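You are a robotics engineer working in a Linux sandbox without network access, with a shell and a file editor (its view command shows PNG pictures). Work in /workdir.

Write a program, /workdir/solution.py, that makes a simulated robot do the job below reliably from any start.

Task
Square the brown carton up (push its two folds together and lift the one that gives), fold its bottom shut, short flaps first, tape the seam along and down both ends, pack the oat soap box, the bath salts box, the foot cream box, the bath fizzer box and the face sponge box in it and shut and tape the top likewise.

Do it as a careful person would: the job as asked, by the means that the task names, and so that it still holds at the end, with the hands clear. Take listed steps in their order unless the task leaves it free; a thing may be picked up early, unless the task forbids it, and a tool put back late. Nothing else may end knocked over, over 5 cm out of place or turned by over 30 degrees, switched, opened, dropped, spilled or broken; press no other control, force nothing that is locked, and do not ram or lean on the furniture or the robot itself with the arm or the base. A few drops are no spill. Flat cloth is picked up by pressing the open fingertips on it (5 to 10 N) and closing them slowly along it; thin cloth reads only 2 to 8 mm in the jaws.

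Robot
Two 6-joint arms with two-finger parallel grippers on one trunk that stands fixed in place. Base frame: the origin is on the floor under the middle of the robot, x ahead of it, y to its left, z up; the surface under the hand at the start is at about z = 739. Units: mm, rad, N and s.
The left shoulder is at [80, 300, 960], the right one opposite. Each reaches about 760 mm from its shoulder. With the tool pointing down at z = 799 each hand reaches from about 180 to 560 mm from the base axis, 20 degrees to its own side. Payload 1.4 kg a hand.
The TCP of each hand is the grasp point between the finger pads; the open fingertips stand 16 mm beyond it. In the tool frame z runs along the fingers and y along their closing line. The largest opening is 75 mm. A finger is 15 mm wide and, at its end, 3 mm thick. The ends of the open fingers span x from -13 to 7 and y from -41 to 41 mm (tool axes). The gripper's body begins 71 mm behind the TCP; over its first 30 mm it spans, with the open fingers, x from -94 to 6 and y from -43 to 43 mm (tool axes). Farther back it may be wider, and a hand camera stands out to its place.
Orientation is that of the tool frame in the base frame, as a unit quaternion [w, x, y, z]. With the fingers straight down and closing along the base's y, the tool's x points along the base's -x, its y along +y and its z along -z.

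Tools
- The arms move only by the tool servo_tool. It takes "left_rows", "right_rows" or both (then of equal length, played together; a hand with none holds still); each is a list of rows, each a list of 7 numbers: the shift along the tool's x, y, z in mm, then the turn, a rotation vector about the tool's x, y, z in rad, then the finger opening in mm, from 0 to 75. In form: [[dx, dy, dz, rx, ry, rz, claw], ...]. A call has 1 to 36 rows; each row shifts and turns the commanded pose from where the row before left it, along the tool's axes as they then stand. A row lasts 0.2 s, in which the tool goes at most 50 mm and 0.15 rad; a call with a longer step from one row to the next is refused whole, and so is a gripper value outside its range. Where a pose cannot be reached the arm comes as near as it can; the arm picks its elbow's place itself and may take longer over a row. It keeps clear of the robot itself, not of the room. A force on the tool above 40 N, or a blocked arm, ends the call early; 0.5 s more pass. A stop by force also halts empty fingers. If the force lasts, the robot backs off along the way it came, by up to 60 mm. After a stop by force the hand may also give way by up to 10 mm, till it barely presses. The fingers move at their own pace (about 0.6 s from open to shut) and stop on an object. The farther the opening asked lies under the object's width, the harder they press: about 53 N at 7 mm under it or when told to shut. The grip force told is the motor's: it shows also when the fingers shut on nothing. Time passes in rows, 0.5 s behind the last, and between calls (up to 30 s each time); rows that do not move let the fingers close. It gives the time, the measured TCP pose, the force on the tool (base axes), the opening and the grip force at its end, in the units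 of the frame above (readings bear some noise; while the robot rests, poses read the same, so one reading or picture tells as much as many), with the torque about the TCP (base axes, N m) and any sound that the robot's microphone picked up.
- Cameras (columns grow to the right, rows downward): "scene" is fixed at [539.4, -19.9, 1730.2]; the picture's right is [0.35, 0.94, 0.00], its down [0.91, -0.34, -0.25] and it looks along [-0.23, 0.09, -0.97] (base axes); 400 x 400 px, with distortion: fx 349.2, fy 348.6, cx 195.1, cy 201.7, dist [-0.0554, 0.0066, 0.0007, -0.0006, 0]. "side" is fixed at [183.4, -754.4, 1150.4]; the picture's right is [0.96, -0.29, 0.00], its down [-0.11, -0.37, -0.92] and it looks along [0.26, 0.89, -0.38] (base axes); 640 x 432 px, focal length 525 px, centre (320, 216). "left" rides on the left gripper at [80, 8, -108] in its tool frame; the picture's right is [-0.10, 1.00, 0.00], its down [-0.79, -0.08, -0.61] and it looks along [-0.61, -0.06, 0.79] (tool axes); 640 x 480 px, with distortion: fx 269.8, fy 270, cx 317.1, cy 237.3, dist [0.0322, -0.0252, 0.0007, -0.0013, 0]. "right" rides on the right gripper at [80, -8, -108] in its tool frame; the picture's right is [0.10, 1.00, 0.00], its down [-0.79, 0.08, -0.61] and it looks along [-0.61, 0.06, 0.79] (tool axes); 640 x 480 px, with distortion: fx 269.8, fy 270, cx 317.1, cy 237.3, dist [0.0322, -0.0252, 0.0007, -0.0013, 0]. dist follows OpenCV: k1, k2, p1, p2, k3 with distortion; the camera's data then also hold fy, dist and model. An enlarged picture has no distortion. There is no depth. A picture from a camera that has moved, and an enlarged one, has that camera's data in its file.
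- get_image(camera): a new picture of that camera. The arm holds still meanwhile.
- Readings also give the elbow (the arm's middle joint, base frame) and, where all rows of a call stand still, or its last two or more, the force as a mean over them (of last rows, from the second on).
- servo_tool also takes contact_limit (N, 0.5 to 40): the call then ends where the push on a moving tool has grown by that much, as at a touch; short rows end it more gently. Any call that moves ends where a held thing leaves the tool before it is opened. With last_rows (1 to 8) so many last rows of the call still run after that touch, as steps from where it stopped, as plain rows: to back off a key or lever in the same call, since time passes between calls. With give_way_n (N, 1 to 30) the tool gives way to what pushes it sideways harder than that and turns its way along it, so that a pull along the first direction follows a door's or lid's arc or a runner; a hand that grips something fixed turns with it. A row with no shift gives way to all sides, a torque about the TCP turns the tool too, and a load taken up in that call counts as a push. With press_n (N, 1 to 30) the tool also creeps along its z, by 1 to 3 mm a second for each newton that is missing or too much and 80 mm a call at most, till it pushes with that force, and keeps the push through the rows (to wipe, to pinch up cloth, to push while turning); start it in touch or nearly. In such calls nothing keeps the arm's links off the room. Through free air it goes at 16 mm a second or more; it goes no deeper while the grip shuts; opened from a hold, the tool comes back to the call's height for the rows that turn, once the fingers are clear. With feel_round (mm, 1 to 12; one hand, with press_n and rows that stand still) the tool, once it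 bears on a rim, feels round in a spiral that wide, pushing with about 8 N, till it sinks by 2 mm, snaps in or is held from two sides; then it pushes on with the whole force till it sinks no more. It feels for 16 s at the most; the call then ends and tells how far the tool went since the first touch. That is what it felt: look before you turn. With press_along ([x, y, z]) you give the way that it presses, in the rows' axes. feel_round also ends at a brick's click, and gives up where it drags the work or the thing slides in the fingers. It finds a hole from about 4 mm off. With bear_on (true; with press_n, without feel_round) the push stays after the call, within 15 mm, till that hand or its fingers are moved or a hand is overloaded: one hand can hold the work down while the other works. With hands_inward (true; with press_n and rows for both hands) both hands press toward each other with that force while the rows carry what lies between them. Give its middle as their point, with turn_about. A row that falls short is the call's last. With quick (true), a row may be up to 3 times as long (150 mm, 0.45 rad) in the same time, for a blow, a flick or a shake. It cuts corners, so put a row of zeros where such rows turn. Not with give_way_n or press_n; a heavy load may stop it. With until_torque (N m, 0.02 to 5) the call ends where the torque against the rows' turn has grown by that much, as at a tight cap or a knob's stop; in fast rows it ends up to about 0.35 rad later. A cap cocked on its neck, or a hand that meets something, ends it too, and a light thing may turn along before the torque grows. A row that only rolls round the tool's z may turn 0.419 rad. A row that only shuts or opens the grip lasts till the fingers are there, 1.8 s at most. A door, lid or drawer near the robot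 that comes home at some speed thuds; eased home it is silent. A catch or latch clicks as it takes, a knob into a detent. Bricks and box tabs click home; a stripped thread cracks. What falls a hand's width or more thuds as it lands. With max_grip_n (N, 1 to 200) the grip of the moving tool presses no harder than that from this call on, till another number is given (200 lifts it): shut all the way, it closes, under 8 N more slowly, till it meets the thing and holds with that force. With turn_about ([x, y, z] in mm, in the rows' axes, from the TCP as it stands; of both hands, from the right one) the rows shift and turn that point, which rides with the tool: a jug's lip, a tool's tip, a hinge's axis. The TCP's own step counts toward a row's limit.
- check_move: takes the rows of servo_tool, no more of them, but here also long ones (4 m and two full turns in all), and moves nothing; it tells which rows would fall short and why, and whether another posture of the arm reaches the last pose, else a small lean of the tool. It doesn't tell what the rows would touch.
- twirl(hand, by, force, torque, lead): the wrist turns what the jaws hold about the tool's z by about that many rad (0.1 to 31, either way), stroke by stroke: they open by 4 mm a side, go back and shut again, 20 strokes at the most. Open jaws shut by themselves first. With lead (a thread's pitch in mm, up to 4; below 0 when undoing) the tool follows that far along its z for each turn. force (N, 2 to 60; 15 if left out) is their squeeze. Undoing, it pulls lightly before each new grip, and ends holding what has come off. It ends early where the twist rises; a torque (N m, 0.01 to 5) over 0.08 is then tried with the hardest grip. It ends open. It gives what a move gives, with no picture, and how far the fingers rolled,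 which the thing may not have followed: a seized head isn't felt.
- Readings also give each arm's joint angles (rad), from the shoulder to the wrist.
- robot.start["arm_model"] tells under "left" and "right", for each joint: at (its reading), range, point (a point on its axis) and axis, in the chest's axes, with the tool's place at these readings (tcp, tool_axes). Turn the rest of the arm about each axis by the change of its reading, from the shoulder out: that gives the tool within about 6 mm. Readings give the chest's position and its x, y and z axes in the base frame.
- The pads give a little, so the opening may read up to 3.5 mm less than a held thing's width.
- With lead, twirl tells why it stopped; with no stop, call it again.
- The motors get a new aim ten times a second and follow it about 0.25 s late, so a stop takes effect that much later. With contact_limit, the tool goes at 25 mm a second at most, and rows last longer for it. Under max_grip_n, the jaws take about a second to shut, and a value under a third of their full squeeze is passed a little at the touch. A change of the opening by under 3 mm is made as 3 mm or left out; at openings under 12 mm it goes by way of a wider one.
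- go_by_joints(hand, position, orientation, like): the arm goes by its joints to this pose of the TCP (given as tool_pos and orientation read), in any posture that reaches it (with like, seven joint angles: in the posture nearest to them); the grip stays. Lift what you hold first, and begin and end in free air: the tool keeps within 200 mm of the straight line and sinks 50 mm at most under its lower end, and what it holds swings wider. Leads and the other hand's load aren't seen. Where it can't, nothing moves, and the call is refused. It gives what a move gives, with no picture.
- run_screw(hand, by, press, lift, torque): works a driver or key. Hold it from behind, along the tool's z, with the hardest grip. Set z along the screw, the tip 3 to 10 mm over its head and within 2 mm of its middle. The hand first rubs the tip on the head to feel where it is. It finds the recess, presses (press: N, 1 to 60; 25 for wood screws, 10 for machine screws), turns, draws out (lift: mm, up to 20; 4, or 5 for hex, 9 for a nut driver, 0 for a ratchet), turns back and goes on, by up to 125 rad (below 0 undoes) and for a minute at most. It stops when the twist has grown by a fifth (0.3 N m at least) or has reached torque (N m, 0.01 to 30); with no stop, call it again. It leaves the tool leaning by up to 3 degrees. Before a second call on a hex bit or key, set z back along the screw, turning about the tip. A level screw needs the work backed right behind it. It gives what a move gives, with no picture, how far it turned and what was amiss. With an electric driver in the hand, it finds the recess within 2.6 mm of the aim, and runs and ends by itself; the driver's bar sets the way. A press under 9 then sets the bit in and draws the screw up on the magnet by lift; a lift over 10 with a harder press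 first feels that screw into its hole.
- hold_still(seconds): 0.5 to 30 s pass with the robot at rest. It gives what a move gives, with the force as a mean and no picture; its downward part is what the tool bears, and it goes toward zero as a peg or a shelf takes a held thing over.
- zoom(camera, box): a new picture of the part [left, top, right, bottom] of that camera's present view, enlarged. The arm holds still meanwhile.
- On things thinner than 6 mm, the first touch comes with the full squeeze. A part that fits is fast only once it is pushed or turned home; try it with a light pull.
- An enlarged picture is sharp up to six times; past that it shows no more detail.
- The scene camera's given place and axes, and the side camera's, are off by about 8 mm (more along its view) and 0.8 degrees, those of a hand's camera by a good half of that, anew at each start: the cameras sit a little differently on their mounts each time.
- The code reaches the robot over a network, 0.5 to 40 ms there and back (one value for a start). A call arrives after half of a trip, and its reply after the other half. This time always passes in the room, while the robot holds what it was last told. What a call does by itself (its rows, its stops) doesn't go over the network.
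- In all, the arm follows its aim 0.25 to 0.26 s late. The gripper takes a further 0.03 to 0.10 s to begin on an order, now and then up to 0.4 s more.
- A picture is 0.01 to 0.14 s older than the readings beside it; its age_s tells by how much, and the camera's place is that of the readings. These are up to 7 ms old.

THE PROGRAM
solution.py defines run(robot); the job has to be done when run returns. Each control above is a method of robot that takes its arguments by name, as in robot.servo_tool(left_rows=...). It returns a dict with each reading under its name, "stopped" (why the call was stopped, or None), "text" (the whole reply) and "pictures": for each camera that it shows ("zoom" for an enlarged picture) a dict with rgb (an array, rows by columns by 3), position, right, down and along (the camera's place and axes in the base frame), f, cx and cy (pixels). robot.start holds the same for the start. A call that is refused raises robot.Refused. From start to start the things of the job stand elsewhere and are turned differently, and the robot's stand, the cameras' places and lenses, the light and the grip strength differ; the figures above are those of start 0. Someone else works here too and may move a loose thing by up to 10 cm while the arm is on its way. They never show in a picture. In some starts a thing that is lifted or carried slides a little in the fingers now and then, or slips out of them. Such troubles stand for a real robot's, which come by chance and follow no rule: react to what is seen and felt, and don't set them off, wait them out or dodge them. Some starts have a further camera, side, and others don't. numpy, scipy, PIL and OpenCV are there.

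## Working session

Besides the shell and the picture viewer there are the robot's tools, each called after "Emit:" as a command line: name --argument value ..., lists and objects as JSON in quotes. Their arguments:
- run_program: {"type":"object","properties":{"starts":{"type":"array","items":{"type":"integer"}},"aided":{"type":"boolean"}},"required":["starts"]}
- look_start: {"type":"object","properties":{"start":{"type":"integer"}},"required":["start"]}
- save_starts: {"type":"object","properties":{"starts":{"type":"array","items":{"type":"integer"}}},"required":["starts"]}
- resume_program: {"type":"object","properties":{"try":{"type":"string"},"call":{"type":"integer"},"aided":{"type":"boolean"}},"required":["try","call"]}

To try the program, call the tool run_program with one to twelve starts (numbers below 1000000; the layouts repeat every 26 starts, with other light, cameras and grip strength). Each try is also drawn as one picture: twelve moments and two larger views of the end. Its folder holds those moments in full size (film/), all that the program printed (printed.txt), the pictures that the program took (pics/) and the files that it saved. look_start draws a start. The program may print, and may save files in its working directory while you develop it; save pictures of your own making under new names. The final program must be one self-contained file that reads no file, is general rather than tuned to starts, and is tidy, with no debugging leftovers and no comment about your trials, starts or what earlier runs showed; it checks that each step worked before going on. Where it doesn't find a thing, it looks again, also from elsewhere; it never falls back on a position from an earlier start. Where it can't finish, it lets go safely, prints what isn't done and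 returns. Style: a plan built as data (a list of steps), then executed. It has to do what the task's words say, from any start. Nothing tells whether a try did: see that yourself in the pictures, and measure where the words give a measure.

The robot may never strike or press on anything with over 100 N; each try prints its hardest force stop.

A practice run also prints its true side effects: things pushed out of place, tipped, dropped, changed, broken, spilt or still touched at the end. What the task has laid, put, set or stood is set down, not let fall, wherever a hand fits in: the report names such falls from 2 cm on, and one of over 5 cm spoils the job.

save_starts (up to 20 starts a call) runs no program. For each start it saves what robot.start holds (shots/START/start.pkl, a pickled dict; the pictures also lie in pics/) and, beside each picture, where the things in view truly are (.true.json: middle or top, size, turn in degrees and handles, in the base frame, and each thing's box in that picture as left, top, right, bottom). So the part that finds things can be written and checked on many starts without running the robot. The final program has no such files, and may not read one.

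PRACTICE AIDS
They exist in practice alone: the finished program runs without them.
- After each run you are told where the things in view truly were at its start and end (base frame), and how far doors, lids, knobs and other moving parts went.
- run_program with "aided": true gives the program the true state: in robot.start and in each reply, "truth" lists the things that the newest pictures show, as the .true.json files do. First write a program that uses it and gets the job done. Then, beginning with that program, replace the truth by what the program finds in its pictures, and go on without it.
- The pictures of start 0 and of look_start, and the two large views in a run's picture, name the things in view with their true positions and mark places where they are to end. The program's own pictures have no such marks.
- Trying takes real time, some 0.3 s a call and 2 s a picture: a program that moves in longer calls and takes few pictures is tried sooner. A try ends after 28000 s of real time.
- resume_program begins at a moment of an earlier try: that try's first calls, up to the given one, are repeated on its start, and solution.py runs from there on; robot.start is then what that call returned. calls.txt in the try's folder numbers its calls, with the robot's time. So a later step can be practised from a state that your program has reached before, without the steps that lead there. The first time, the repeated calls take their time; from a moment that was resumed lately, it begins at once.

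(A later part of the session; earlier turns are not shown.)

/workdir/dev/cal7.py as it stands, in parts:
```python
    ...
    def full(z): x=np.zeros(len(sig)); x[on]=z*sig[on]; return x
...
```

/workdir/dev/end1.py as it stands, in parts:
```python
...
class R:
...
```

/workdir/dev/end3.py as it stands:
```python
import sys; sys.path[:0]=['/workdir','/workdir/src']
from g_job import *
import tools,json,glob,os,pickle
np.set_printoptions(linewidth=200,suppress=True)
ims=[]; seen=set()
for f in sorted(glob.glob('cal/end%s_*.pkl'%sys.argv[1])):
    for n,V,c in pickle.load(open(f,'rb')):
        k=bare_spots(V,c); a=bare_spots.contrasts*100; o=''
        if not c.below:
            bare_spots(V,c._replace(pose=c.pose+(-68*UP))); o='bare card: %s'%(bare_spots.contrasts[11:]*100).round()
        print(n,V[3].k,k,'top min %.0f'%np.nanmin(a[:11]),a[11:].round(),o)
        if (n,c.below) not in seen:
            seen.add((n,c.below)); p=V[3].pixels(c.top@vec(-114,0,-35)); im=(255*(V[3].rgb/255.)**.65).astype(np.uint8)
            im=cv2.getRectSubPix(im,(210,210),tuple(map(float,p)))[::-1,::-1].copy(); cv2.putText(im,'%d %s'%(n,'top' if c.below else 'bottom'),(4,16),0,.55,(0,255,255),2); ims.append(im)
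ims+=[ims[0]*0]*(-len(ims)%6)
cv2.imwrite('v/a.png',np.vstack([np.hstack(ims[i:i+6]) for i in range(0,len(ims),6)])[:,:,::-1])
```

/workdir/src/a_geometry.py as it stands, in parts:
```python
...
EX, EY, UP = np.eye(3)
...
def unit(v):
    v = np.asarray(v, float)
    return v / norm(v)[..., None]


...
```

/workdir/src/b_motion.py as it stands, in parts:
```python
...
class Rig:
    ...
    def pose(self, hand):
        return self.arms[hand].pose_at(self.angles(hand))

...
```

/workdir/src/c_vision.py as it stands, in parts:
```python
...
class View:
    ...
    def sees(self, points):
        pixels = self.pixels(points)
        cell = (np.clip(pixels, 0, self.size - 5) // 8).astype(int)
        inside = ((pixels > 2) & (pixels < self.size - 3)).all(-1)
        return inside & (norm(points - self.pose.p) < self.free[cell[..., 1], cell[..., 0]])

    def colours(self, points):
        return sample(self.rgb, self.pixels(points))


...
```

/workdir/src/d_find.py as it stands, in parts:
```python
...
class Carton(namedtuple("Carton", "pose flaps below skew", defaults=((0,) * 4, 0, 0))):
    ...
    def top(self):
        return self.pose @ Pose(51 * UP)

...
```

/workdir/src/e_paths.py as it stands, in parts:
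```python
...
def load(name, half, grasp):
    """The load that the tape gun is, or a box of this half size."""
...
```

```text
truly, at the start (base frame, mm): brown carton middle [509.0, -105.0, 735.0], turned -101.0 degrees; oat soap box middle [383.0, 283.0, 756.0], turned -72.0 degrees; brown carton inside top [466.0, -96.0, 811.0], turned -101.0 degrees; bath salts box middle [468.0, 312.0, 759.0], turned -67.0 degrees; foot cream box middle [460.0, 206.0, 756.0], turned -158.0 degrees; bath fizzer box middle [444.0, 115.0, 760.0], turned -164.0 degrees; face sponge box middle [528.0, 148.0, 755.0], turned -155.0 degrees; gift tray middle [455.0, 219.0, 739.0], turned -160.0 degrees; brown carton front bottom flap middle [422.0, -88.0, 735.0], turned to 0.0 degrees (shut 90.0, open 0.0); brown carton back bottom flap middle [393.0, -235.0, 744.0], turned to 0.0 degrees (shut 90.0, open 0.0); brown carton left bottom flap middle [433.0, -54.0, 741.0], turned to 0.0 degrees (shut 90.0, open 0.0); brown carton right bottom flap middle [390.0, -270.0, 737.0], turned to -0.0 degrees (shut 90.0, open 0.0); brown carton back wall middle [481.0, -252.0, 744.0], turned to 178.0 degrees (shut 90.0, open 0.0); brown carton left wall middle [516.0, -71.0, 741.0], turned to 2.0 degrees (shut 90.0, open 0.0); brown carton right wall middle [474.0, -287.0, 737.0], turned to 2.0 degrees (shut 90.0, open 0.0); brown carton left top flap middle [600.0, -87.0, 741.0], turned to 0.0 degrees (shut 90.0, open 0.0)
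truly, at the end (base frame, mm): brown carton middle [548.0, -34.0, 785.0], turned -47.0 degrees; oat soap box middle [457.0, -121.0, 756.0], turned 133.0 degrees; brown carton inside top [492.0, -86.0, 741.0], turned -47.0 degrees; bath salts box middle [531.0, -55.0, 759.0], turned 133.0 degrees; foot cream box middle [489.0, -88.0, 756.0], turned -47.0 degrees; bath fizzer box middle [478.0, -103.0, 792.0], turned -49.0 degrees; face sponge box middle [520.0, -64.0, 793.0], turned -43.0 degrees; brown carton back top flap middle [464.0, -113.0, 836.0], turned to 90.3 degrees (shut 90.0, open 0.0); brown carton back wall middle [436.0, -139.0, 785.0], turned to 90.2 degrees (shut 90.0, open 0.0); gift tray middle [455.0, 219.0, 739.0], turned -160.0 degrees; brown carton left top flap middle [442.0, -32.0, 832.0], turned to 90.0 degrees (shut 90.0, open 0.0); brown carton right top flap middle [542.0, -140.0, 832.0], turned to 90.1 degrees (shut 90.0, open 0.0); brown carton front top flap middle [520.0, -60.0, 836.0], turned to 90.3 degrees (shut 90.0, open 0.0); brown carton back bottom flap middle [463.0, -113.0, 735.0], turned to 90.0 degrees (shut 90.0, open 0.0); brown carton left wall middle [415.0, -5.0, 785.0], turned to 89.8 degrees (shut 90.0, open 0.0); brown carton right wall middle [568.0, -168.0, 785.0], turned to 89.8 degrees (shut 90.0, open 0.0)
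truly, parts that move: brown carton front bottom flap turns from 90 (shut) to 0 (open) degrees: 0 at the start, 0 to 90.3 on the way, 90 at the end; brown carton back bottom flap turns from 90 (shut) to 0 (open) degrees: 0 at the start, -1.6 to 90.3 on the way, 90 at the end; brown carton left bottom flap turns from 90 (shut) to 0 (open) degrees: 0 at the start, 0 to 145.1 on the way, 89.7 at the end; brown carton right bottom flap turns from 90 (shut) to 0 (open) degrees: -0 at the start, -0 to 143.3 on the way, 89.7 at the end; brown carton back wall turns from 90 (shut) to 0 (open) degrees: 178 at the start, 45 to 178 on the way, 90.2 at the end; brown carton left wall turns from 90 (shut) to 0 (open) degrees: 2 at the start, 2 to 135 on the way, 89.8 at the end; brown carton right wall turns from 90 (shut) to 0 (open) degrees: 2 at the start, 2 to 135 on the way, 89.8 at the end; brown carton left top flap turns from 90 (shut) to 0 (open) degrees: 0 at the start, 0 to 143.6 on the way, 90 at the end

start 231: the program ran to its end; ended at 1668 s after 930 calls; force stops 0; side effects: none; picture: runs/135_start231/film.png
truly, at the start (base frame, mm): brown carton middle [461.0, 232.0, 736.0], turned -47.0 degrees; oat soap box middle [254.0, 366.0, 757.0], turned 23.0 degrees; brown carton inside top [429.0, 202.0, 813.0], turned -47.0 degrees; bath salts box middle [217.0, 448.0, 760.0], turned 28.0 degrees; foot cream box middle [324.0, 449.0, 757.0], turned -63.0 degrees; bath fizzer box middle [416.0, 441.0, 761.0], turned -69.0 degrees; face sponge box middle [376.0, 522.0, 756.0], turned -60.0 degrees; gift tray middle [311.0, 443.0, 741.0], turned -65.0 degrees; brown carton front bottom flap middle [397.0, 172.0, 736.0], turned to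 0.0 degrees (shut 90.0, open 0.0); brown carton left bottom flap middle [375.0, 200.0, 743.0], turned to 0.0 degrees (shut 90.0, open 0.0); brown carton back bottom flap middle [499.0, 62.0, 745.0], turned to 0.0 degrees (shut 90.0, open 0.0); brown carton right bottom flap middle [526.0, 40.0, 739.0], turned to -0.0 degrees (shut 90.0, open 0.0); brown carton left wall middle [437.0, 258.0, 743.0], turned to 2.0 degrees (shut 90.0, open 0.0); brown carton back wall middle [564.0, 123.0, 745.0], turned to 178.0 degrees (shut 90.0, open 0.0); brown carton right wall middle [588.0, 98.0, 739.0], turned to 2.0 degrees (shut 90.0, open 0.0); brown carton left top flap middle [499.0, 316.0, 743.0], turned to 0.0 degrees (shut 90.0, open 0.0)
truly, at the end (base frame, mm): brown carton middle [498.0, -7.0, 787.0], turned 159.0 degrees; oat soap box middle [505.0, 21.0, 757.0], turned -21.0 degrees; brown carton inside top [526.0, 65.0, 742.0], turned 159.0 degrees; bath salts box middle [543.0, 112.0, 760.0], turned -21.0 degrees; foot cream box middle [525.0, 66.0, 758.0], turned -21.0 degrees; bath fizzer box middle [513.0, 29.0, 793.0], turned -19.0 degrees; face sponge box middle [538.0, 101.0, 794.0], turned -21.0 degrees; gift tray middle [311.0, 443.0, 741.0], turned -65.0 degrees; brown carton right top flap middle [457.0, 92.0, 834.0], turned to 90.0 degrees (shut 90.0, open 0.0); brown carton right wall middle [421.0, 105.0, 787.0], turned to 89.8 degrees (shut 90.0, open 0.0); brown carton back top flap middle [539.0, 101.0, 837.0], turned to 90.3 degrees (shut 90.0, open 0.0); brown carton right bottom flap middle [457.0, 92.0, 740.0], turned to 89.7 degrees (shut 90.0, open 0.0); brown carton front top flap middle [512.0, 29.0, 837.0], turned to 90.3 degrees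 (shut 90.0, open 0.0); brown carton back wall middle [553.0, 137.0, 787.0], turned to 90.2 degrees (shut 90.0, open 0.0)
truly, parts that move: brown carton front bottom flap turns from 90 (shut) to 0 (open) degrees: 0 at the start, 0 to 90.3 on the way, 90 at the end; brown carton left bottom flap turns from 90 (shut) to 0 (open) degrees: 0 at the start, 0 to 143.8 on the way, 89.7 at the end; brown carton back bottom flap turns from 90 (shut) to 0 (open) degrees: 0 at the start, -1.7 to 90.3 on the way, 90 at the end; brown carton right bottom flap turns from 90 (shut) to 0 (open) degrees: -0 at the start, -0 to 144.7 on the way, 89.7 at the end; brown carton left wall turns from 90 (shut) to 0 (open) degrees: 2 at the start, 2 to 135 on the way, 89.8 at the end; brown carton back wall turns from 90 (shut) to 0 (open) degrees: 178 at the start, 45 to 178 on the way, 90.2 at the end; brown carton right wall turns from 90 (shut) to 0 (open) degrees: 2 at the start, 2 to 135 on the way, 89.8 at the end; brown carton left top flap turns from 90 (shut) to 0 (open) degrees: 0 at the start, -1.8 to 143.4 on the way, 90 at the end

start 232: the program ran to its end; ended at 1714 s after 934 calls; force stops 0; side effects: none; picture: runs/135_start232/film.png
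truly, at the start (base frame, mm): brown carton middle [451.0, -9.0, 738.0], turned -79.0 degrees; oat soap box middle [495.0, 423.0, 759.0], turned -80.0 degrees; brown carton inside top [407.0, -17.0, 815.0], turned -79.0 degrees; bath salts box middle [584.0, 439.0, 762.0], turned -75.0 degrees; foot cream box middle [559.0, 335.0, 759.0], turned -166.0 degrees; bath fizzer box middle [530.0, 247.0, 763.0], turned -172.0 degrees; face sponge box middle [618.0, 267.0, 758.0], turned -163.0 degrees; brown carton left bottom flap middle [361.0, 10.0, 745.0], turned to 0.0 degrees (shut 90.0, open 0.0); brown carton front bottom flap middle [363.0, -26.0, 738.0], turned to 0.0 degrees (shut 90.0, open 0.0); brown carton back bottom flap middle [391.0, -173.0, 747.0], turned to 0.0 degrees (shut 90.0, open 0.0); brown carton left wall middle [444.0, 25.0, 745.0], turned to 2.0 degrees (shut 90.0, open 0.0); brown carton right bottom flap middle [402.0, -207.0, 741.0], turned to -0.0 degrees (shut 90.0, open 0.0); brown carton back wall middle [478.0, -156.0, 747.0], turned to 178.0 degrees (shut 90.0, open 0.0); brown carton right wall middle [485.0, -191.0, 741.0], turned to 2.0 degrees (shut 90.0, open 0.0); brown carton left top flap middle [527.0, 41.0, 745.0], turned to 0.0 degrees (shut 90.0, open 0.0); brown carton front top flap middle [538.0, 7.0, 738.0], turned to 0.0 degrees (shut 90.0, open 0.0)
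truly, at the end (base frame, mm): brown carton middle [551.0, -12.0, 789.0], turned -45.0 degrees; oat soap box middle [461.0, -100.0, 759.0], turned 135.0 degrees; brown carton inside top [497.0, -66.0, 744.0], turned -45.0 degrees; bath salts box middle [529.0, -31.0, 762.0], turned 135.0 degrees; foot cream box middle [495.0, -65.0, 760.0], turned -44.0 degrees; bath fizzer box middle [477.0, -87.0, 795.0], turned -46.0 degrees; face sponge box middle [521.0, -39.0, 796.0], turned -134.0 degrees; brown carton back top flap middle [470.0, -94.0, 839.0], turned to 90.3 degrees (shut 90.0, open 0.0); brown carton back wall middle [443.0, -121.0, 789.0], turned to 90.6 degrees (shut 90.0, open 0.0); red tape gun middle [481.0, -377.0, 772.0], turned 1.0 degrees; brown carton left top flap middle [445.0, -14.0, 835.0], turned to 90.2 degrees (shut 90.0, open 0.0); tape tray middle [491.0, -379.0, 743.0], turned -92.0 degrees; brown carton right top flap middle [549.0, -119.0, 835.0], turned to 90.2 degrees (shut 90.0, open 0.0); brown carton left wall middle [418.0, 12.0, 789.0], turned to 89.4 degrees (shut 90.0, open 0.0); brown carton back bottom flap middle [470.0, -94.0, 738.0], turned to 90.0 degrees (shut 90.0, open 0.0); brown carton front top flap middle [524.0, -39.0, 839.0], turned to 90.3 degrees (shut 90.0, open 0.0)
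truly, parts that move: brown carton left bottom flap turns from 90 (shut) to 0 (open) degrees: 0 at the start, 0 to 143.3 on the way, 89.7 at the end; brown carton front bottom flap turns from 90 (shut) to 0 (open) degrees: 0 at the start, 0 to 90.3 on the way, 90 at the end; brown carton back bottom flap turns from 90 (shut) to 0 (open) degrees: 0 at the start, -2.3 to 90.3 on the way, 90 at the end; brown carton left wall turns from 90 (shut) to 0 (open) degrees: 2 at the start, 2 to 135 on the way, 89.4 at the end; brown carton right bottom flap turns from 90 (shut) to 0 (open) degrees: -0 at the start, -0.3 to 145.6 on the way, 89.7 at the end; brown carton back wall turns from 90 (shut) to 0 (open) degrees: 178 at the start, 45 to 178 on the way, 90.6 at the end; brown carton right wall turns from 90 (shut) to 0 (open) degrees: 2 at the start, 2 to 135 on the way, 89.4 at the end; brown carton left top flap turns from 90 (shut) to 0 (open) degrees: 0 at the start, 0 to 145.9 on the way, 90.2 at the end

start 233: the program ran to its end; ended at 1753 s after 933 calls; force stops 0; side effects: none; picture: runs/135_start233/film.png
truly, at the start (base frame, mm): brown carton middle [454.0, -90.0, 738.0], turned -91.0 degrees; oat soap box middle [657.0, 261.0, 759.0], turned 177.0 degrees; brown carton inside top [409.0, -89.0, 814.0], turned -91.0 degrees; bath salts box middle [654.0, 171.0, 762.0], turned -178.0 degrees; foot cream box middle [558.0, 217.0, 759.0], turned 91.0 degrees; bath fizzer box middle [478.0, 264.0, 763.0], turned 85.0 degrees; face sponge box middle [479.0, 174.0, 758.0], turned 94.0 degrees; brown carton left bottom flap middle [370.0, -52.0, 744.0], turned to 0.0 degrees (shut 90.0, open 0.0); brown carton front bottom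 flap middle [365.0, -87.0, 738.0], turned to 0.0 degrees (shut 90.0, open 0.0); brown carton back bottom flap middle [362.0, -237.0, 747.0], turned to 0.0 degrees (shut 90.0, open 0.0); brown carton left wall middle [455.0, -54.0, 744.0], turned to 2.0 degrees (shut 90.0, open 0.0); brown carton right bottom flap middle [365.0, -273.0, 740.0], turned to -0.0 degrees (shut 90.0, open 0.0); brown carton back wall middle [451.0, -239.0, 747.0], turned to 178.0 degrees (shut 90.0, open 0.0); brown carton right wall middle [450.0, -275.0, 740.0], turned to 2.0 degrees (shut 90.0, open 0.0); brown carton left top flap middle [540.0, -56.0, 744.0], turned to 0.0 degrees (shut 90.0, open 0.0); gift tray middle [572.0, 217.0, 742.0], turned 89.0 degrees
truly, at the end (base frame, mm): brown carton middle [558.0, 11.0, 788.0], turned -37.0 degrees; oat soap box middle [480.0, -88.0, 757.0], turned 143.0 degrees; brown carton inside top [512.0, -51.0, 744.0], turned -37.0 degrees; bath salts box middle [539.0, -9.0, 762.0], turned 143.0 degrees; foot cream box middle [510.0, -50.0, 759.0], turned -37.0 degrees; bath fizzer box middle [490.0, -81.0, 795.0], turned -39.0 degrees; face sponge box middle [532.0, -20.0, 796.0], turned 143.0 degrees; red tape gun middle [427.0, -446.0, 772.0], turned 2.0 degrees; brown carton back top flap middle [490.0, -83.0, 839.0], turned to 90.3 degrees (shut 90.0, open 0.0); brown carton back wall middle [467.0, -113.0, 788.0], turned to 90.8 degrees (shut 90.0, open 0.0); tape tray middle [436.0, -449.0, 742.0], turned -90.0 degrees; brown carton left top flap middle [454.0, -7.0, 835.0], turned to 90.2 degrees (shut 90.0, open 0.0); brown carton left wall middle [423.0, 16.0, 788.0], turned to 89.2 degrees (shut 90.0, open 0.0); brown carton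 right top flap middle [571.0, -96.0, 835.0], turned to 90.1 degrees (shut 90.0, open 0.0); brown carton back bottom flap middle [490.0, -83.0, 738.0], turned to 90.0 degrees (shut 90.0, open 0.0); brown carton front top flap middle [535.0, -20.0, 839.0], turned to 90.3 degrees (shut 90.0, open 0.0)
truly, parts that move: brown carton left bottom flap turns from 90 (shut) to 0 (open) degrees: 0 at the start, 0 to 145 on the way, 89.7 at the end; brown carton front bottom flap turns from 90 (shut) to 0 (open) degrees: 0 at the start, -0.4 to 90.3 on the way, 90 at the end; brown carton back bottom flap turns from 90 (shut) to 0 (open) degrees: 0 at the start, -1.7 to 90.3 on the way, 90 at the end; brown carton left wall turns from 90 (shut) to 0 (open) degrees: 2 at the start, 2 to 135 on the way, 89.2 at the end; brown carton right bottom flap turns from 90 (shut) to 0 (open) degrees: -0 at the start, -0.1 to 143.8 on the way, 89.7 at the end; brown carton back wall turns from 90 (shut) to 0 (open) degrees: 178 at the start, 45 to 178 on the way, 90.8 at the end; brown carton right wall turns from 90 (shut) to 0 (open) degrees: 2 at the start, 2 to 135 on the way, 89.2 at the end; brown carton left top flap turns from 90 (shut) to 0 (open) degrees: 0 at the start, 0 to 146 on the way, 90.2 at the end

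start 234: the program ran to its end; ended at 1632 s after 819 calls; force stops 0; side effects: none; picture: runs/135_start234/film.png
truly, at the start (base frame, mm): brown carton middle [398.0, -30.0, 746.0], turned -106.0 degrees; oat soap box middle [334.0, 368.0, 768.0], turned -111.0 degrees; brown carton inside top [355.0, -18.0, 823.0], turned -106.0 degrees; bath salts box middle [418.0, 336.0, 771.0], turned -106.0 degrees; foot cream box middle [344.0, 260.0, 768.0], turned 163.0 degrees; bath fizzer box middle [274.0, 200.0, 772.0], turned 157.0 degrees; face sponge box middle [359.0, 172.0, 767.0], turned 166.0 degrees; brown carton left bottom flap middle [326.0, 26.0, 753.0], turned to 0.0 degrees (shut 90.0, open 0.0); brown carton front bottom flap middle [313.0, -6.0, 746.0], turned to 0.0 degrees (shut 90.0, open 0.0); gift tray middle [348.0, 273.0, 751.0], turned 161.0 degrees; brown carton left wall middle [408.0, 4.0, 753.0], turned to 2.0 degrees (shut 90.0, open 0.0); brown carton back bottom flap middle [272.0, -151.0, 756.0], turned to 0.0 degrees (shut 90.0, open 0.0); brown carton right bottom flap middle [267.0, -186.0, 749.0], turned to -0.0 degrees (shut 90.0, open 0.0); brown carton back wall middle [358.0, -175.0, 756.0], turned to 178.0 degrees (shut 90.0, open 0.0); brown carton left top flap middle [489.0, -19.0, 753.0], turned to 0.0 degrees (shut 90.0, open 0.0); brown carton right wall middle [348.0, -209.0, 749.0], turned to 2.0 degrees (shut 90.0, open 0.0)
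truly, at the end (base frame, mm): brown carton middle [513.0, -68.0, 797.0], turned -58.0 degrees; oat soap box middle [405.0, -132.0, 768.0], turned 122.0 degrees; brown carton inside top [448.0, -108.0, 752.0], turned -58.0 degrees; bath salts box middle [489.0, -82.0, 771.0], turned -58.0 degrees; foot cream box middle [447.0, -109.0, 768.0], turned 122.0 degrees; bath fizzer box middle [423.0, -125.0, 804.0], turned 33.0 degrees; face sponge box middle [480.0, -89.0, 805.0], turned 122.0 degrees; brown carton back top flap middle [415.0, -129.0, 848.0], turned to 90.3 degrees (shut 90.0, open 0.0); gift tray middle [348.0, 274.0, 751.0], turned 161.0 degrees; brown carton back wall middle [382.0, -149.0, 797.0], turned to 89.9 degrees (shut 90.0, open 0.0); brown carton right top flap middle [487.0, -171.0, 844.0], turned to 90.2 degrees (shut 90.0, open 0.0); brown carton left top flap middle [408.0, -46.0, 844.0], turned to 90.2 degrees (shut 90.0, open 0.0); brown carton front top flap middle [480.0, -88.0, 848.0], turned to 90.3 degrees (shut 90.0, open 0.0); brown carton right wall middle [507.0, -203.0, 797.0], turned to 90.1 degrees (shut 90.0, open 0.0); brown carton back bottom flap middle [415.0, -129.0, 746.0], turned to 90.0 degrees (shut 90.0, open 0.0); red tape gun middle [465.0, -401.0, 781.0], turned -6.0 degrees
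truly, parts that move: brown carton left bottom flap turns from 90 (shut) to 0 (open) degrees: 0 at the start, -0.1 to 145.5 on the way, 89.7 at the end; brown carton front bottom flap turns from 90 (shut) to 0 (open) degrees: 0 at the start, -0.7 to 90.3 on the way, 90 at the end; brown carton left wall turns from 90 (shut) to 0 (open) degrees: 2 at the start, 2 to 135 on the way, 90.1 at the end; brown carton back bottom flap turns from 90 (shut) to 0 (open) degrees: 0 at the start, -2.9 to 90.3 on the way, 90 at the end; brown carton right bottom flap turns from 90 (shut) to 0 (open) degrees: -0 at the start, -0 to 143.4 on the way, 89.7 at the end; brown carton back wall turns from 90 (shut) to 0 (open) degrees: 178 at the start, 45 to 178 on the way, 89.9 at the end; brown carton left top flap turns from 90 (shut) to 0 (open) degrees: 0 at the start, -0.6 to 145.6 on the way, 90.2 at the end; brown carton right wall turns from 90 (shut) to 0 (open) degrees: 2 at the start, 2 to 135 on the way, 90.1 at the end

start 235: the program ran to its end; ended at 1823 s after 986 calls; force stops 1, the hardest at 40 N; side effects: none; picture: runs/135_start235/film.png
truly, at the start (base frame, mm): oat soap box middle [653.0, 165.0, 760.0], turned 71.0 degrees; brown carton inside top [456.0, -48.0, 815.0], turned -114.0 degrees; bath salts box middle [568.0, 193.0, 763.0], turned 76.0 degrees; foot cream box middle [640.0, 273.0, 760.0], turned -15.0 degrees; bath fizzer box middle [707.0, 336.0, 764.0], turned -21.0 degrees; face sponge box middle [621.0, 360.0, 759.0], turned -12.0 degrees; brown carton back bottom flap middle [354.0, -167.0, 748.0], turned to 0.0 degrees (shut 90.0, open 0.0); brown carton front bottom flap middle [415.0, -30.0, 738.0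], turned to 0.0 degrees (shut 90.0, open 0.0); brown carton left bottom flap middle [433.0, 0.0, 745.0], turned to 0.0 degrees (shut 90.0, open 0.0); brown carton right bottom flap middle [343.0, -201.0, 741.0], turned to -0.0 degrees (shut 90.0, open 0.0); brown carton back wall middle [435.0, -203.0, 748.0], turned to 178.0 degrees (shut 90.0, open 0.0); brown carton left wall middle [511.0, -35.0, 745.0], turned to 2.0 degrees (shut 90.0, open 0.0); brown carton right wall middle [421.0, -236.0, 741.0], turned to 2.0 degrees (shut 90.0, open 0.0); brown carton back top flap middle [516.0, -240.0, 748.0], turned to 0.0 degrees (shut 90.0, open 0.0); brown carton front top flap middle [577.0, -103.0, 738.0], turned to 0.0 degrees (shut 90.0, open 0.0); brown carton left top flap middle [588.0, -70.0, 745.0], turned to 0.0 degrees (shut 90.0, open 0.0)
truly, at the end (base frame, mm): brown carton middle [555.0, 19.0, 789.0], turned -35.0 degrees; oat soap box middle [481.0, -82.0, 760.0], turned -35.0 degrees; brown carton inside top [511.0, -43.0, 744.0], turned -35.0 degrees; bath salts box middle [539.0, -2.0, 763.0], turned -35.0 degrees; foot cream box middle [510.0, -44.0, 760.0], turned -35.0 degrees; bath fizzer box middle [490.0, -76.0, 796.0], turned -126.0 degrees; face sponge box middle [534.0, -13.0, 797.0], turned -36.0 degrees; red tape gun middle [389.0, -455.0, 773.0], turned -14.0 degrees; tape tray middle [401.0, -458.0, 743.0], turned -105.0 degrees; brown carton back wall middle [467.0, -106.0, 789.0], turned to 90.2 degrees (shut 90.0, open 0.0); brown carton back top flap middle [489.0, -75.0, 840.0], turned to 90.3 degrees (shut 90.0, open 0.0); brown carton left wall middle [419.0, 21.0, 789.0], turned to 89.8 degrees (shut 90.0, open 0.0);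 brown carton left top flap middle [451.0, -1.0, 836.0], turned to 90.0 degrees (shut 90.0, open 0.0); brown carton right top flap middle [571.0, -86.0, 836.0], turned to 90.0 degrees (shut 90.0, open 0.0); brown carton back bottom flap middle [489.0, -75.0, 738.0], turned to 90.0 degrees (shut 90.0, open 0.0); brown carton front top flap middle [533.0, -12.0, 840.0], turned to 90.3 degrees (shut 90.0, open 0.0)
truly, parts that move: brown carton back bottom flap turns from 90 (shut) to 0 (open) degrees: 0 at the start, -1.8 to 90.3 on the way, 90 at the end; brown carton front bottom flap turns from 90 (shut) to 0 (open) degrees: 0 at the start, -0.5 to 90.3 on the way, 90 at the end; brown carton left bottom flap turns from 90 (shut) to 0 (open) degrees: 0 at the start, 0 to 145.1 on the way, 89.7 at the end; brown carton right bottom flap turns from 90 (shut) to 0 (open) degrees: -0 at the start, -0 to 143.6 on the way, 89.7 at the end; brown carton back wall turns from 90 (shut) to 0 (open) degrees: 178 at the start, 45 to 178 on the way, 90.2 at the end; brown carton left wall turns from 90 (shut) to 0 (open) degrees: 2 at the start, 2 to 135 on the way, 89.8 at the end; brown carton right wall turns from 90 (shut) to 0 (open) degrees: 2 at the start, 2 to 135 on the way, 89.8 at the end; brown carton back top flap turns from 90 (shut) to 0 (open) degrees: 0 at the start, -1.7 to 90.3 on the way, 90.3 at the end
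push the carton's folds together and lift the one that gives: stopped in row 9 (right hand): the force on the tool passed its limit at 40 N (the readings are from after the stop); the commanded pose is now the measured one
pack the face sponge box: the face sponge box has slipped from the fingers
```

```bash
cd /workdir && (timeout 550 python3 dev/end1.py 135 224 225 226 227 228 229 > /tmp/e1 2>&1 &) ; timeout 550 python3 dev/end1.py 135 230 231 232 233 234 235 > /tmp/e2 2>&1; sleep 15; cat /tmp/e1 /tmp/e2 | tr '\n' ';'; echo; python3 dev/end3.py 135; cp v/a.png v/start_ends.png
cat > dev/end4.py <<'EOF'
import sys; sys.path[:0]=['/workdir','/workdir/src']
from g_job import *
import glob,pickle
rows={0:[],90:[]}
for f in sorted(glob.glob('cal/end%s_*.pkl'%sys.argv[1])):
    for n,V,c in pickle.load(open(f,'rb')):
        parts=[]
        for k in (-1,0,1):
            a,y=np.mgrid[(-114 if k==0 else 0):(114 if k==0 else 100):1.,-50:50:1.]
            if k==-1: a=a[::-1]
            P=c.top@(np.dstack([a,y,0*a+2]) if k==0 else np.dstack([0*a+114*k,y,-a])); N=c.pose.R@(UP if k==0 else k*EX)
            m=P.mean((0,1)); v=max(V,key=lambda v:v.sees(P).mean()**3*(unit(v.pose.p-m)@N))
            im=v.colours(P).astype(float); im*=v.sees(P)[...,None]; parts.append(np.clip(im*120/np.median(im[im>0]),0,255)); parts.append(np.full((1,100,3),255))
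        im=np.vstack(parts).astype(np.uint8); im[:,:2]=255; cv2.putText(im,'%d %s'%(n,'top' if c.below else 'bottom'),(4,130),0,.45,(0,0,255),1); rows[c.below].append(im)
print([len(r) for r in rows.values()])
cv2.imwrite('v/a.png',np.vstack([np.hstack(r) for r in rows.values()])[:,:,::-1])
EOF
python3 dev/end4.py 135
```

```text
Traceback (most recent call last):;  File "/workdir/dev/end1.py", line 25, in <module>;    for n in sys.argv[2:]: one(sys.argv[1],int(n));                           ~~~^^^^^^^^^^^^^^^^^^^^;  File "/workdir/dev/end1.py", line 8, in one;    d='/workdir/runs/%s_start%d/pics/'%(run,n); rig=Rig(R(n)); e=Eyes(rig);                                                        ~^^^;  File "/workdir/dev/end1.py", line 6, in __init__;    def __init__(s,n): s.start=tools.load(n);                               ~~~~~~~~~~^^^;  File "/workdir/tools.py", line 2, in load;    def load(s): return pickle.load(open(f'/workdir/shots/{s}/start.pkl','rb'));                                    ~~~~^^^^^^^^^^^^^^^^^^^^^^^^^^^^^^^^^^^^^^;FileNotFoundError: [Errno 2] No such file or directory: '/workdir/shots/224/start.pkl';Traceback (most recent call last):;  File "/workdir/dev/end1.py", line 25, in <module>;    for n in sys.argv[2:]: one(sys.argv[1],int(n));                           ~~~^^^^^^^^^^^^^^^^^^^^;  File "/workdir/dev/end1.py", line 8, in one;    d='/workdir/runs/%s_start%d/pics/'%(run,n); rig=Rig(R(n)); e=Eyes(rig);                                                        ~^^^;  File "/workdir/dev/end1.py", line 6, in __init__;    def __init__(s,n): s.start=tools.load(n);                               ~~~~~~~~~~^^^;  File "/workdir/tools.py", line 2, in load;    def load(s): return pickle.load(open(f'/workdir/shots/{s}/start.pkl','rb'));                                    ~~~~^^^^^^^^^^^^^^^^^^^^^^^^^^^^^^^^^^^^^^;FileNotFoundError: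 [Errno 2] No such file or directory: '/workdir/shots/230/start.pkl';
[0, 0]Traceback (most recent call last):
  File "/workdir/dev/end3.py", line 15, in <module>
    ims+=[ims[0]*0]*(-len(ims)%6)
          ~~~^^^
IndexError: list index out of range
Traceback (most recent call last):
  File "/workdir/dev/end4.py", line 16, in <module>
    cv2.imwrite('v/a.png',np.vstack([np.hstack(r) for r in rows.values()])[:,:,::-1])
                                     ~~~~~~~~~^^^
ValueError: need at least one array to concatenate
```

View /workdir/v/a.png

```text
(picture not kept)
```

Emit:
save_starts --starts '[224,225,226,227,228,229,230,231,232,233,234,235]'

```text
shots/224: start.pkl, pics/000_scene.true.json, pics/000_right.true.json, pics/000_left.true.json, pics/000_side.true.json
shots/225: start.pkl, pics/000_scene.true.json, pics/000_right.true.json, pics/000_left.true.json, pics/000_side.true.json
shots/226: start.pkl, pics/000_scene.true.json, pics/000_right.true.json, pics/000_left.true.json, pics/000_side.true.json
shots/227: start.pkl, pics/000_scene.true.json, pics/000_right.true.json, pics/000_left.true.json, pics/000_side.true.json
shots/228: start.pkl, pics/000_scene.true.json, pics/000_right.true.json, pics/000_left.true.json, pics/000_side.true.json
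shots/229: start.pkl, pics/000_scene.true.json, pics/000_right.true.json, pics/000_left.true.json, pics/000_side.true.json
shots/230: start.pkl, pics/000_scene.true.json, pics/000_right.true.json, pics/000_left.true.json, pics/000_side.true.json
shots/231: start.pkl, pics/000_scene.true.json, pics/000_right.true.json, pics/000_left.true.json, pics/000_side.true.json
shots/232: start.pkl, pics/000_scene.true.json, pics/000_right.true.json, pics/000_left.true.json, pics/000_side.true.json
shots/233: start.pkl, pics/000_scene.true.json, pics/000_right.true.json, pics/000_left.true.json, pics/000_side.true.json
shots/234: start.pkl, pics/000_scene.true.json, pics/000_right.true.json, pics/000_left.true.json, pics/000_side.true.json
shots/235: start.pkl, pics/000_scene.true.json, pics/000_right.true.json, pics/000_left.true.json, pics/000_side.true.json
```

```bash
cd /workdir && rm -f v/a.png v/start_ends.png; timeout 520 python3 dev/end1.py 135 224 225 226 227 228 229 > /tmp/e1 2>&1 & cd /workdir; timeout 520 python3 dev/end1.py 135 230 231 232 233 234 235 > /tmp/e2 2>&1; wait; cat /tmp/e1 /tmp/e2 | tr '\n' ';'; echo; python3 dev/end3.py 135 && cp v/a.png v/start_ends.png && python3 dev/end4.py 135 && cp v/a.png v/strips135.png
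```

```text
224 393 [ 470. -106.  858.] 0.57;224 905 [497. -97. 786.] 0.61;225 481 [482.  39. 865.] 0.57;225 1020 [530.  56. 793.] 0.6;226 402 [482.  -4. 860.] 0.6;226 901 [476. -89. 788.] 0.6;227 422 [479.  -3. 870.] 0.59;227 1010 [529.  27. 798.] 0.61;228 406 [ 472. -112.  872.] 0.58;228 924 [ 462. -104.  800.] 0.66;229 397 [ 471. -113.  857.] 0.58;229 899 [481. -83. 785.] 0.58;230 387 [ 477. -121.  860.] 0.55;230 869 [489. -87. 788.] 0.56;231 398 [485.  55. 862.] 0.58;231 954 [524.  64. 790.] 0.62;232 399 [491. -26. 863.] 0.57;232 962 [497. -67. 791.] 0.6;233 407 [486. -41. 861.] 0.59;233 964 [514. -52. 789.] 0.6;234 390 [ 480. -134.  872.] 0.58;234 843 [ 449. -108.  800.] 0.61;235 417 [472. -50. 863.] 0.57;235 1019 [509. -42. 791.] 0.61;
224 397 0 top min 85 [45. 53. 72. 81.] bare card: [ 1. nan  1.  2.]
224 909 0 top min 64 [61. 49. 86. 83.] 
225 486 0 top min 61 [36. 51. 70. 60.] bare card: [10. nan  2.  3.]
225 1024 0 top min 16 [95. 94. 55. 55.] 
226 406 0 top min 84 [37. 39. 90. 92.] bare card: [nan nan  7.  4.]
226 905 0 top min 66 [63. 67. 61. 58.] 
227 426 0 top min 75 [47. 60. 80. 77.] bare card: [ 9. nan  4. 12.]
227 1014 0 top min 75 [98. 97. 77. 71.] 
228 411 0 top min 98 [ 46.  57. 109. 106.] bare card: [ 0.  1. -0.  1.]
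228 929 0 top min 58 [30. 25. 73. 78.] 
229 402 0 top min 94 [42. 54. 64. 63.] bare card: [ 3.  0. -0.  1.]
229 903 0 top min 59 [ 50.  27. 100.  97.] 
230 391 0 top min 68 [46. 48. 62. 77.] bare card: [3. 8. 3. 3.]
230 873 0 top min 74 [56. 69. 53. 55.] 
231 403 0 top min 54 [27. 39. 89. 84.] bare card: [ 6. nan  4.  4.]
231 958 0 top min 53 [ 92. 106.  70.  70.] 
232 404 0 top min 31 [ 54.  38. 117. 112.] bare card: [ 2. nan  3.  1.]
232 966 0 top min 59 [69. 38. 95. 97.] 
233 411 0 top min 54 [48. 34. 86. 86.] bare card: [ 4. nan  7.  8.]
233 968 0 top min 57 [34. 46. 84. 91.] 
234 394 0 top min 87 [ 59.  82.  99. 103.] bare card: [2. 3. 1. 1.]
234 848 0 top min 57 [90. 90. 88. 89.] 
235 422 0 top min 82 [30. 42. 94. 92.] bare card: [ 0. nan  6.  9.]
235 1023 0 top min 81 [43. 34. 87. 93.] 
[12, 12]
```

View /workdir/v/strips135.png

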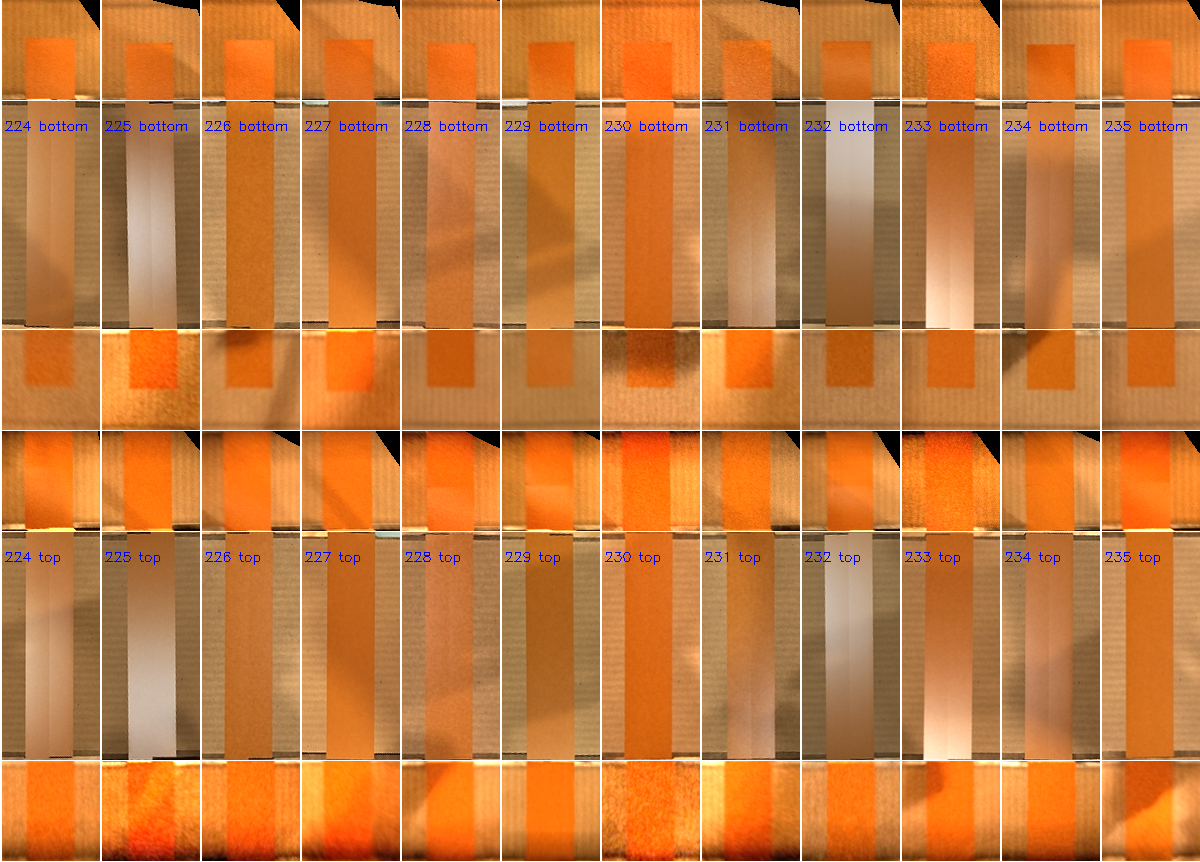

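View /workdir/runs/135_start235/film.png

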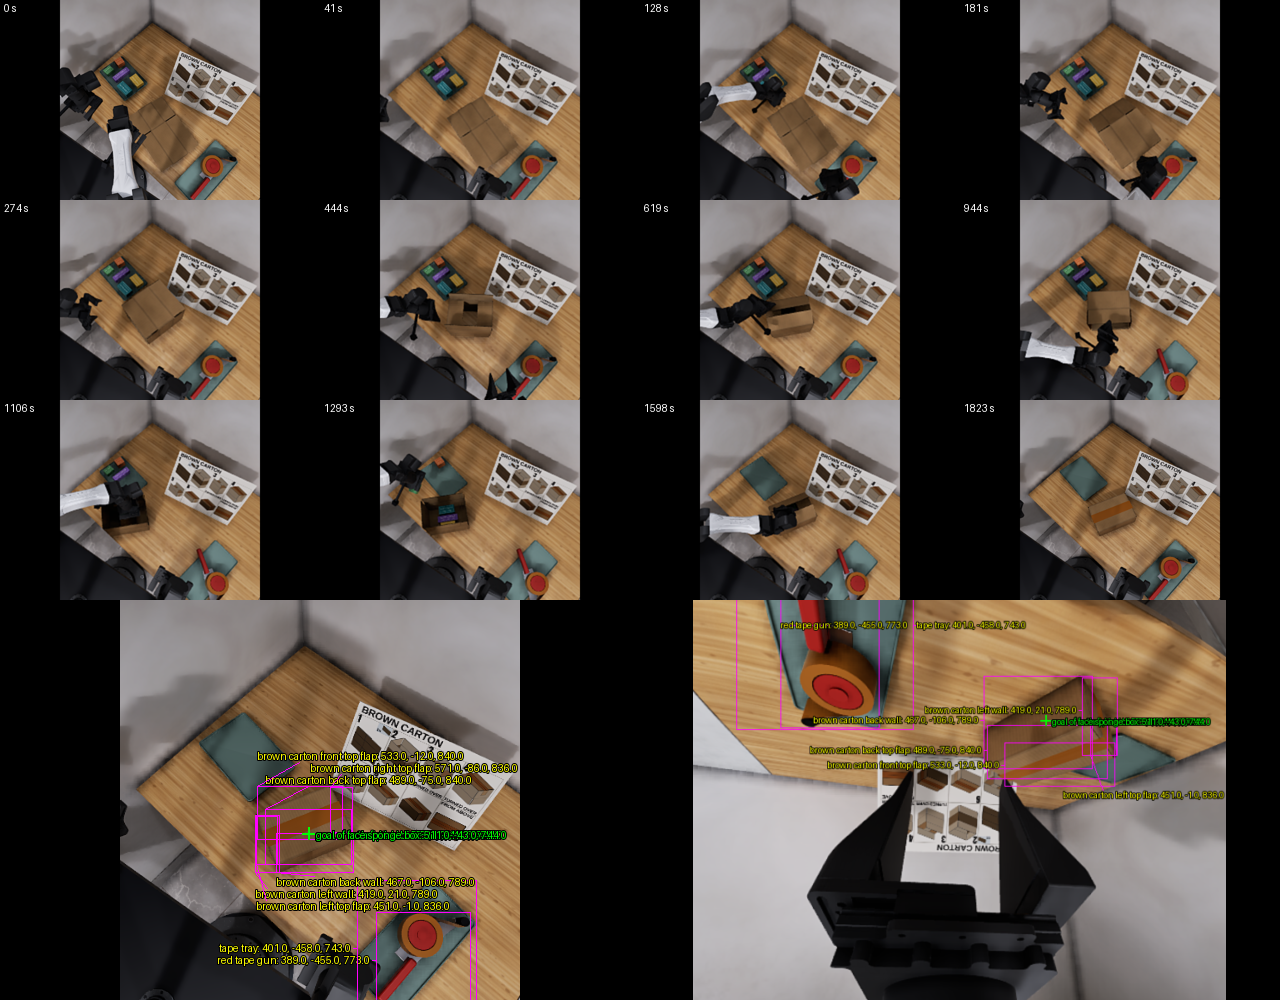

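```bash
cd /workdir && cmp solution.py runs/135_start235/solution.py && echo "same as the file that ran"; grep -n "^import\|^from" solution.py; grep -n -i "open(\|pickle\|imread\|imwrite\|np\.load\|truth\|aided\|DEV\b\|debug\|todo\|trial\|start [0-9]\|time\.sleep" solution.py; grep -n "print(" solution.py; grep -n "#" solution.py | cut -c1-150; grep -n -i "stop" runs/135_start235/calls.txt | head; ls runs/135_start235/pics | grep png | sort -n | awk -F_ '$1>60 && $1<125' | tr '\n' ' '; echo; sed -n '/^PLAN/,$p' solution.py
```

```text
same as the file that ran
7:import contextlib
8:import functools
9:import itertools
10:import math
11:import re
12:from collections import namedtuple
14:import cv2
15:import numpy as np
16:from scipy import ndimage, optimize
17:from scipy.spatial.transform import Rotation
2478:                print("%s: %s" % (step.goal, trouble))
2515:            print("Not done: " + "; ".join(step.goal for step in PLAN[k:]))
19:# ---------------------------------------------------------------- geometry
124:# ---------------------------------------------------------------- arm model
222:# ---------------------------------------------------------------- motion
577:# ---------------------------------------------------------------- pictures
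641:# ---------------------------------------------------------------- calibration
812:# ---------------------------------------------------------------- finding things
819:# Colours in light and in shade, as the logarithms of red (real) and blue (imaginary) over green.
1256:# ---------------------------------------------------------------- paths of the hands
1257:# Each function gives {hand: [aims]}; the first aim of a path is clear of the work.
1530:# ---------------------------------------------------------------- what is on the table
1796:# ---------------------------------------------------------------- the ways to do each thing
1802:# A fingertip holds on an upright wall with its flat side, but not with its end.
1805:# Dragging fingertips bend and roll by this much before the flat carton follows.
1906:# ---------------------------------------------------------------- the job
1936:    # ------------------------------------------------------------ moving things
2092:    # ------------------------------------------------------------ squaring
2197:    # ------------------------------------------------------------ folding
2262:    # ------------------------------------------------------------ taping
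2354:    # ------------------------------------------------------------ packing
2447:    # ------------------------------------------------------------ carrying the plan out
062_right.png 063_zoom.png 066_zoom.png 067_left.png 085_zoom.png 086_left.png 087_right.png 107_zoom.png 108_left.png 109_right.png 
PLAN = [Step("find the things on the table", Job.survey),
        Step("push the carton's folds together and lift the one that gives", Job.unfold),
        Step("square the carton up", Job.square),
        Step("stand it with its bottom up", Job.stand),
        *shutting("bottom"),
        Step("turn the carton over", Job.turn_over),
        Step("bring it within reach", Job.make_ready),
        Step("pack the bath salts box or the oat soap box", Job.pack, OUTER_BOXES),
        Step("slide it to the wall", Job.spread),
        Step("pack the other of those two", Job.pack, OUTER_BOXES),
        Step("slide it to the other wall", Job.spread),
        *(Step("pack the " + name, Job.pack, [name]) for name in SLOTS if name not in OUTER_BOXES),
        *shutting("top"),
        Step("put the tape gun back", Job.return_gun, ["tape gun"])]


def run(robot):
    job = Job(robot)
    for k, step in enumerate(PLAN):
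        if not job.attempt(step):
            print("Not done: " + "; ".join(step.goal for step in PLAN[k:]))
            break
    job.attempt(Step("bring the hands clear", Job.let_go))
```

```bash
cd /workdir && cmp solution.py runs/135_start235/solution.py && python3 -c "import solution; print('same as the file that ran;', len(solution.PLAN), 'steps')"; for s in $(seq 224 235); do sed "s/^/$s: /" runs/135_start$s/printed.txt | cut -c1-170; done
```

```text
same as the file that ran; 20 steps
225: push the carton's folds together and lift the one that gives: the right fingers do not get down to the table
225: pack the other of those two: the oat soap box has slipped from the fingers
227: pack the other of those two: the fingers do not get down to the oat soap box
227: slide it to the other wall: the gap between the boxes is too narrow
235: push the carton's folds together and lift the one that gives: stopped in row 9 (right hand): the force on the tool passed its limit at 40 N (the readings are from af
235: pack the face sponge box: the face sponge box has slipped from the fingers
```

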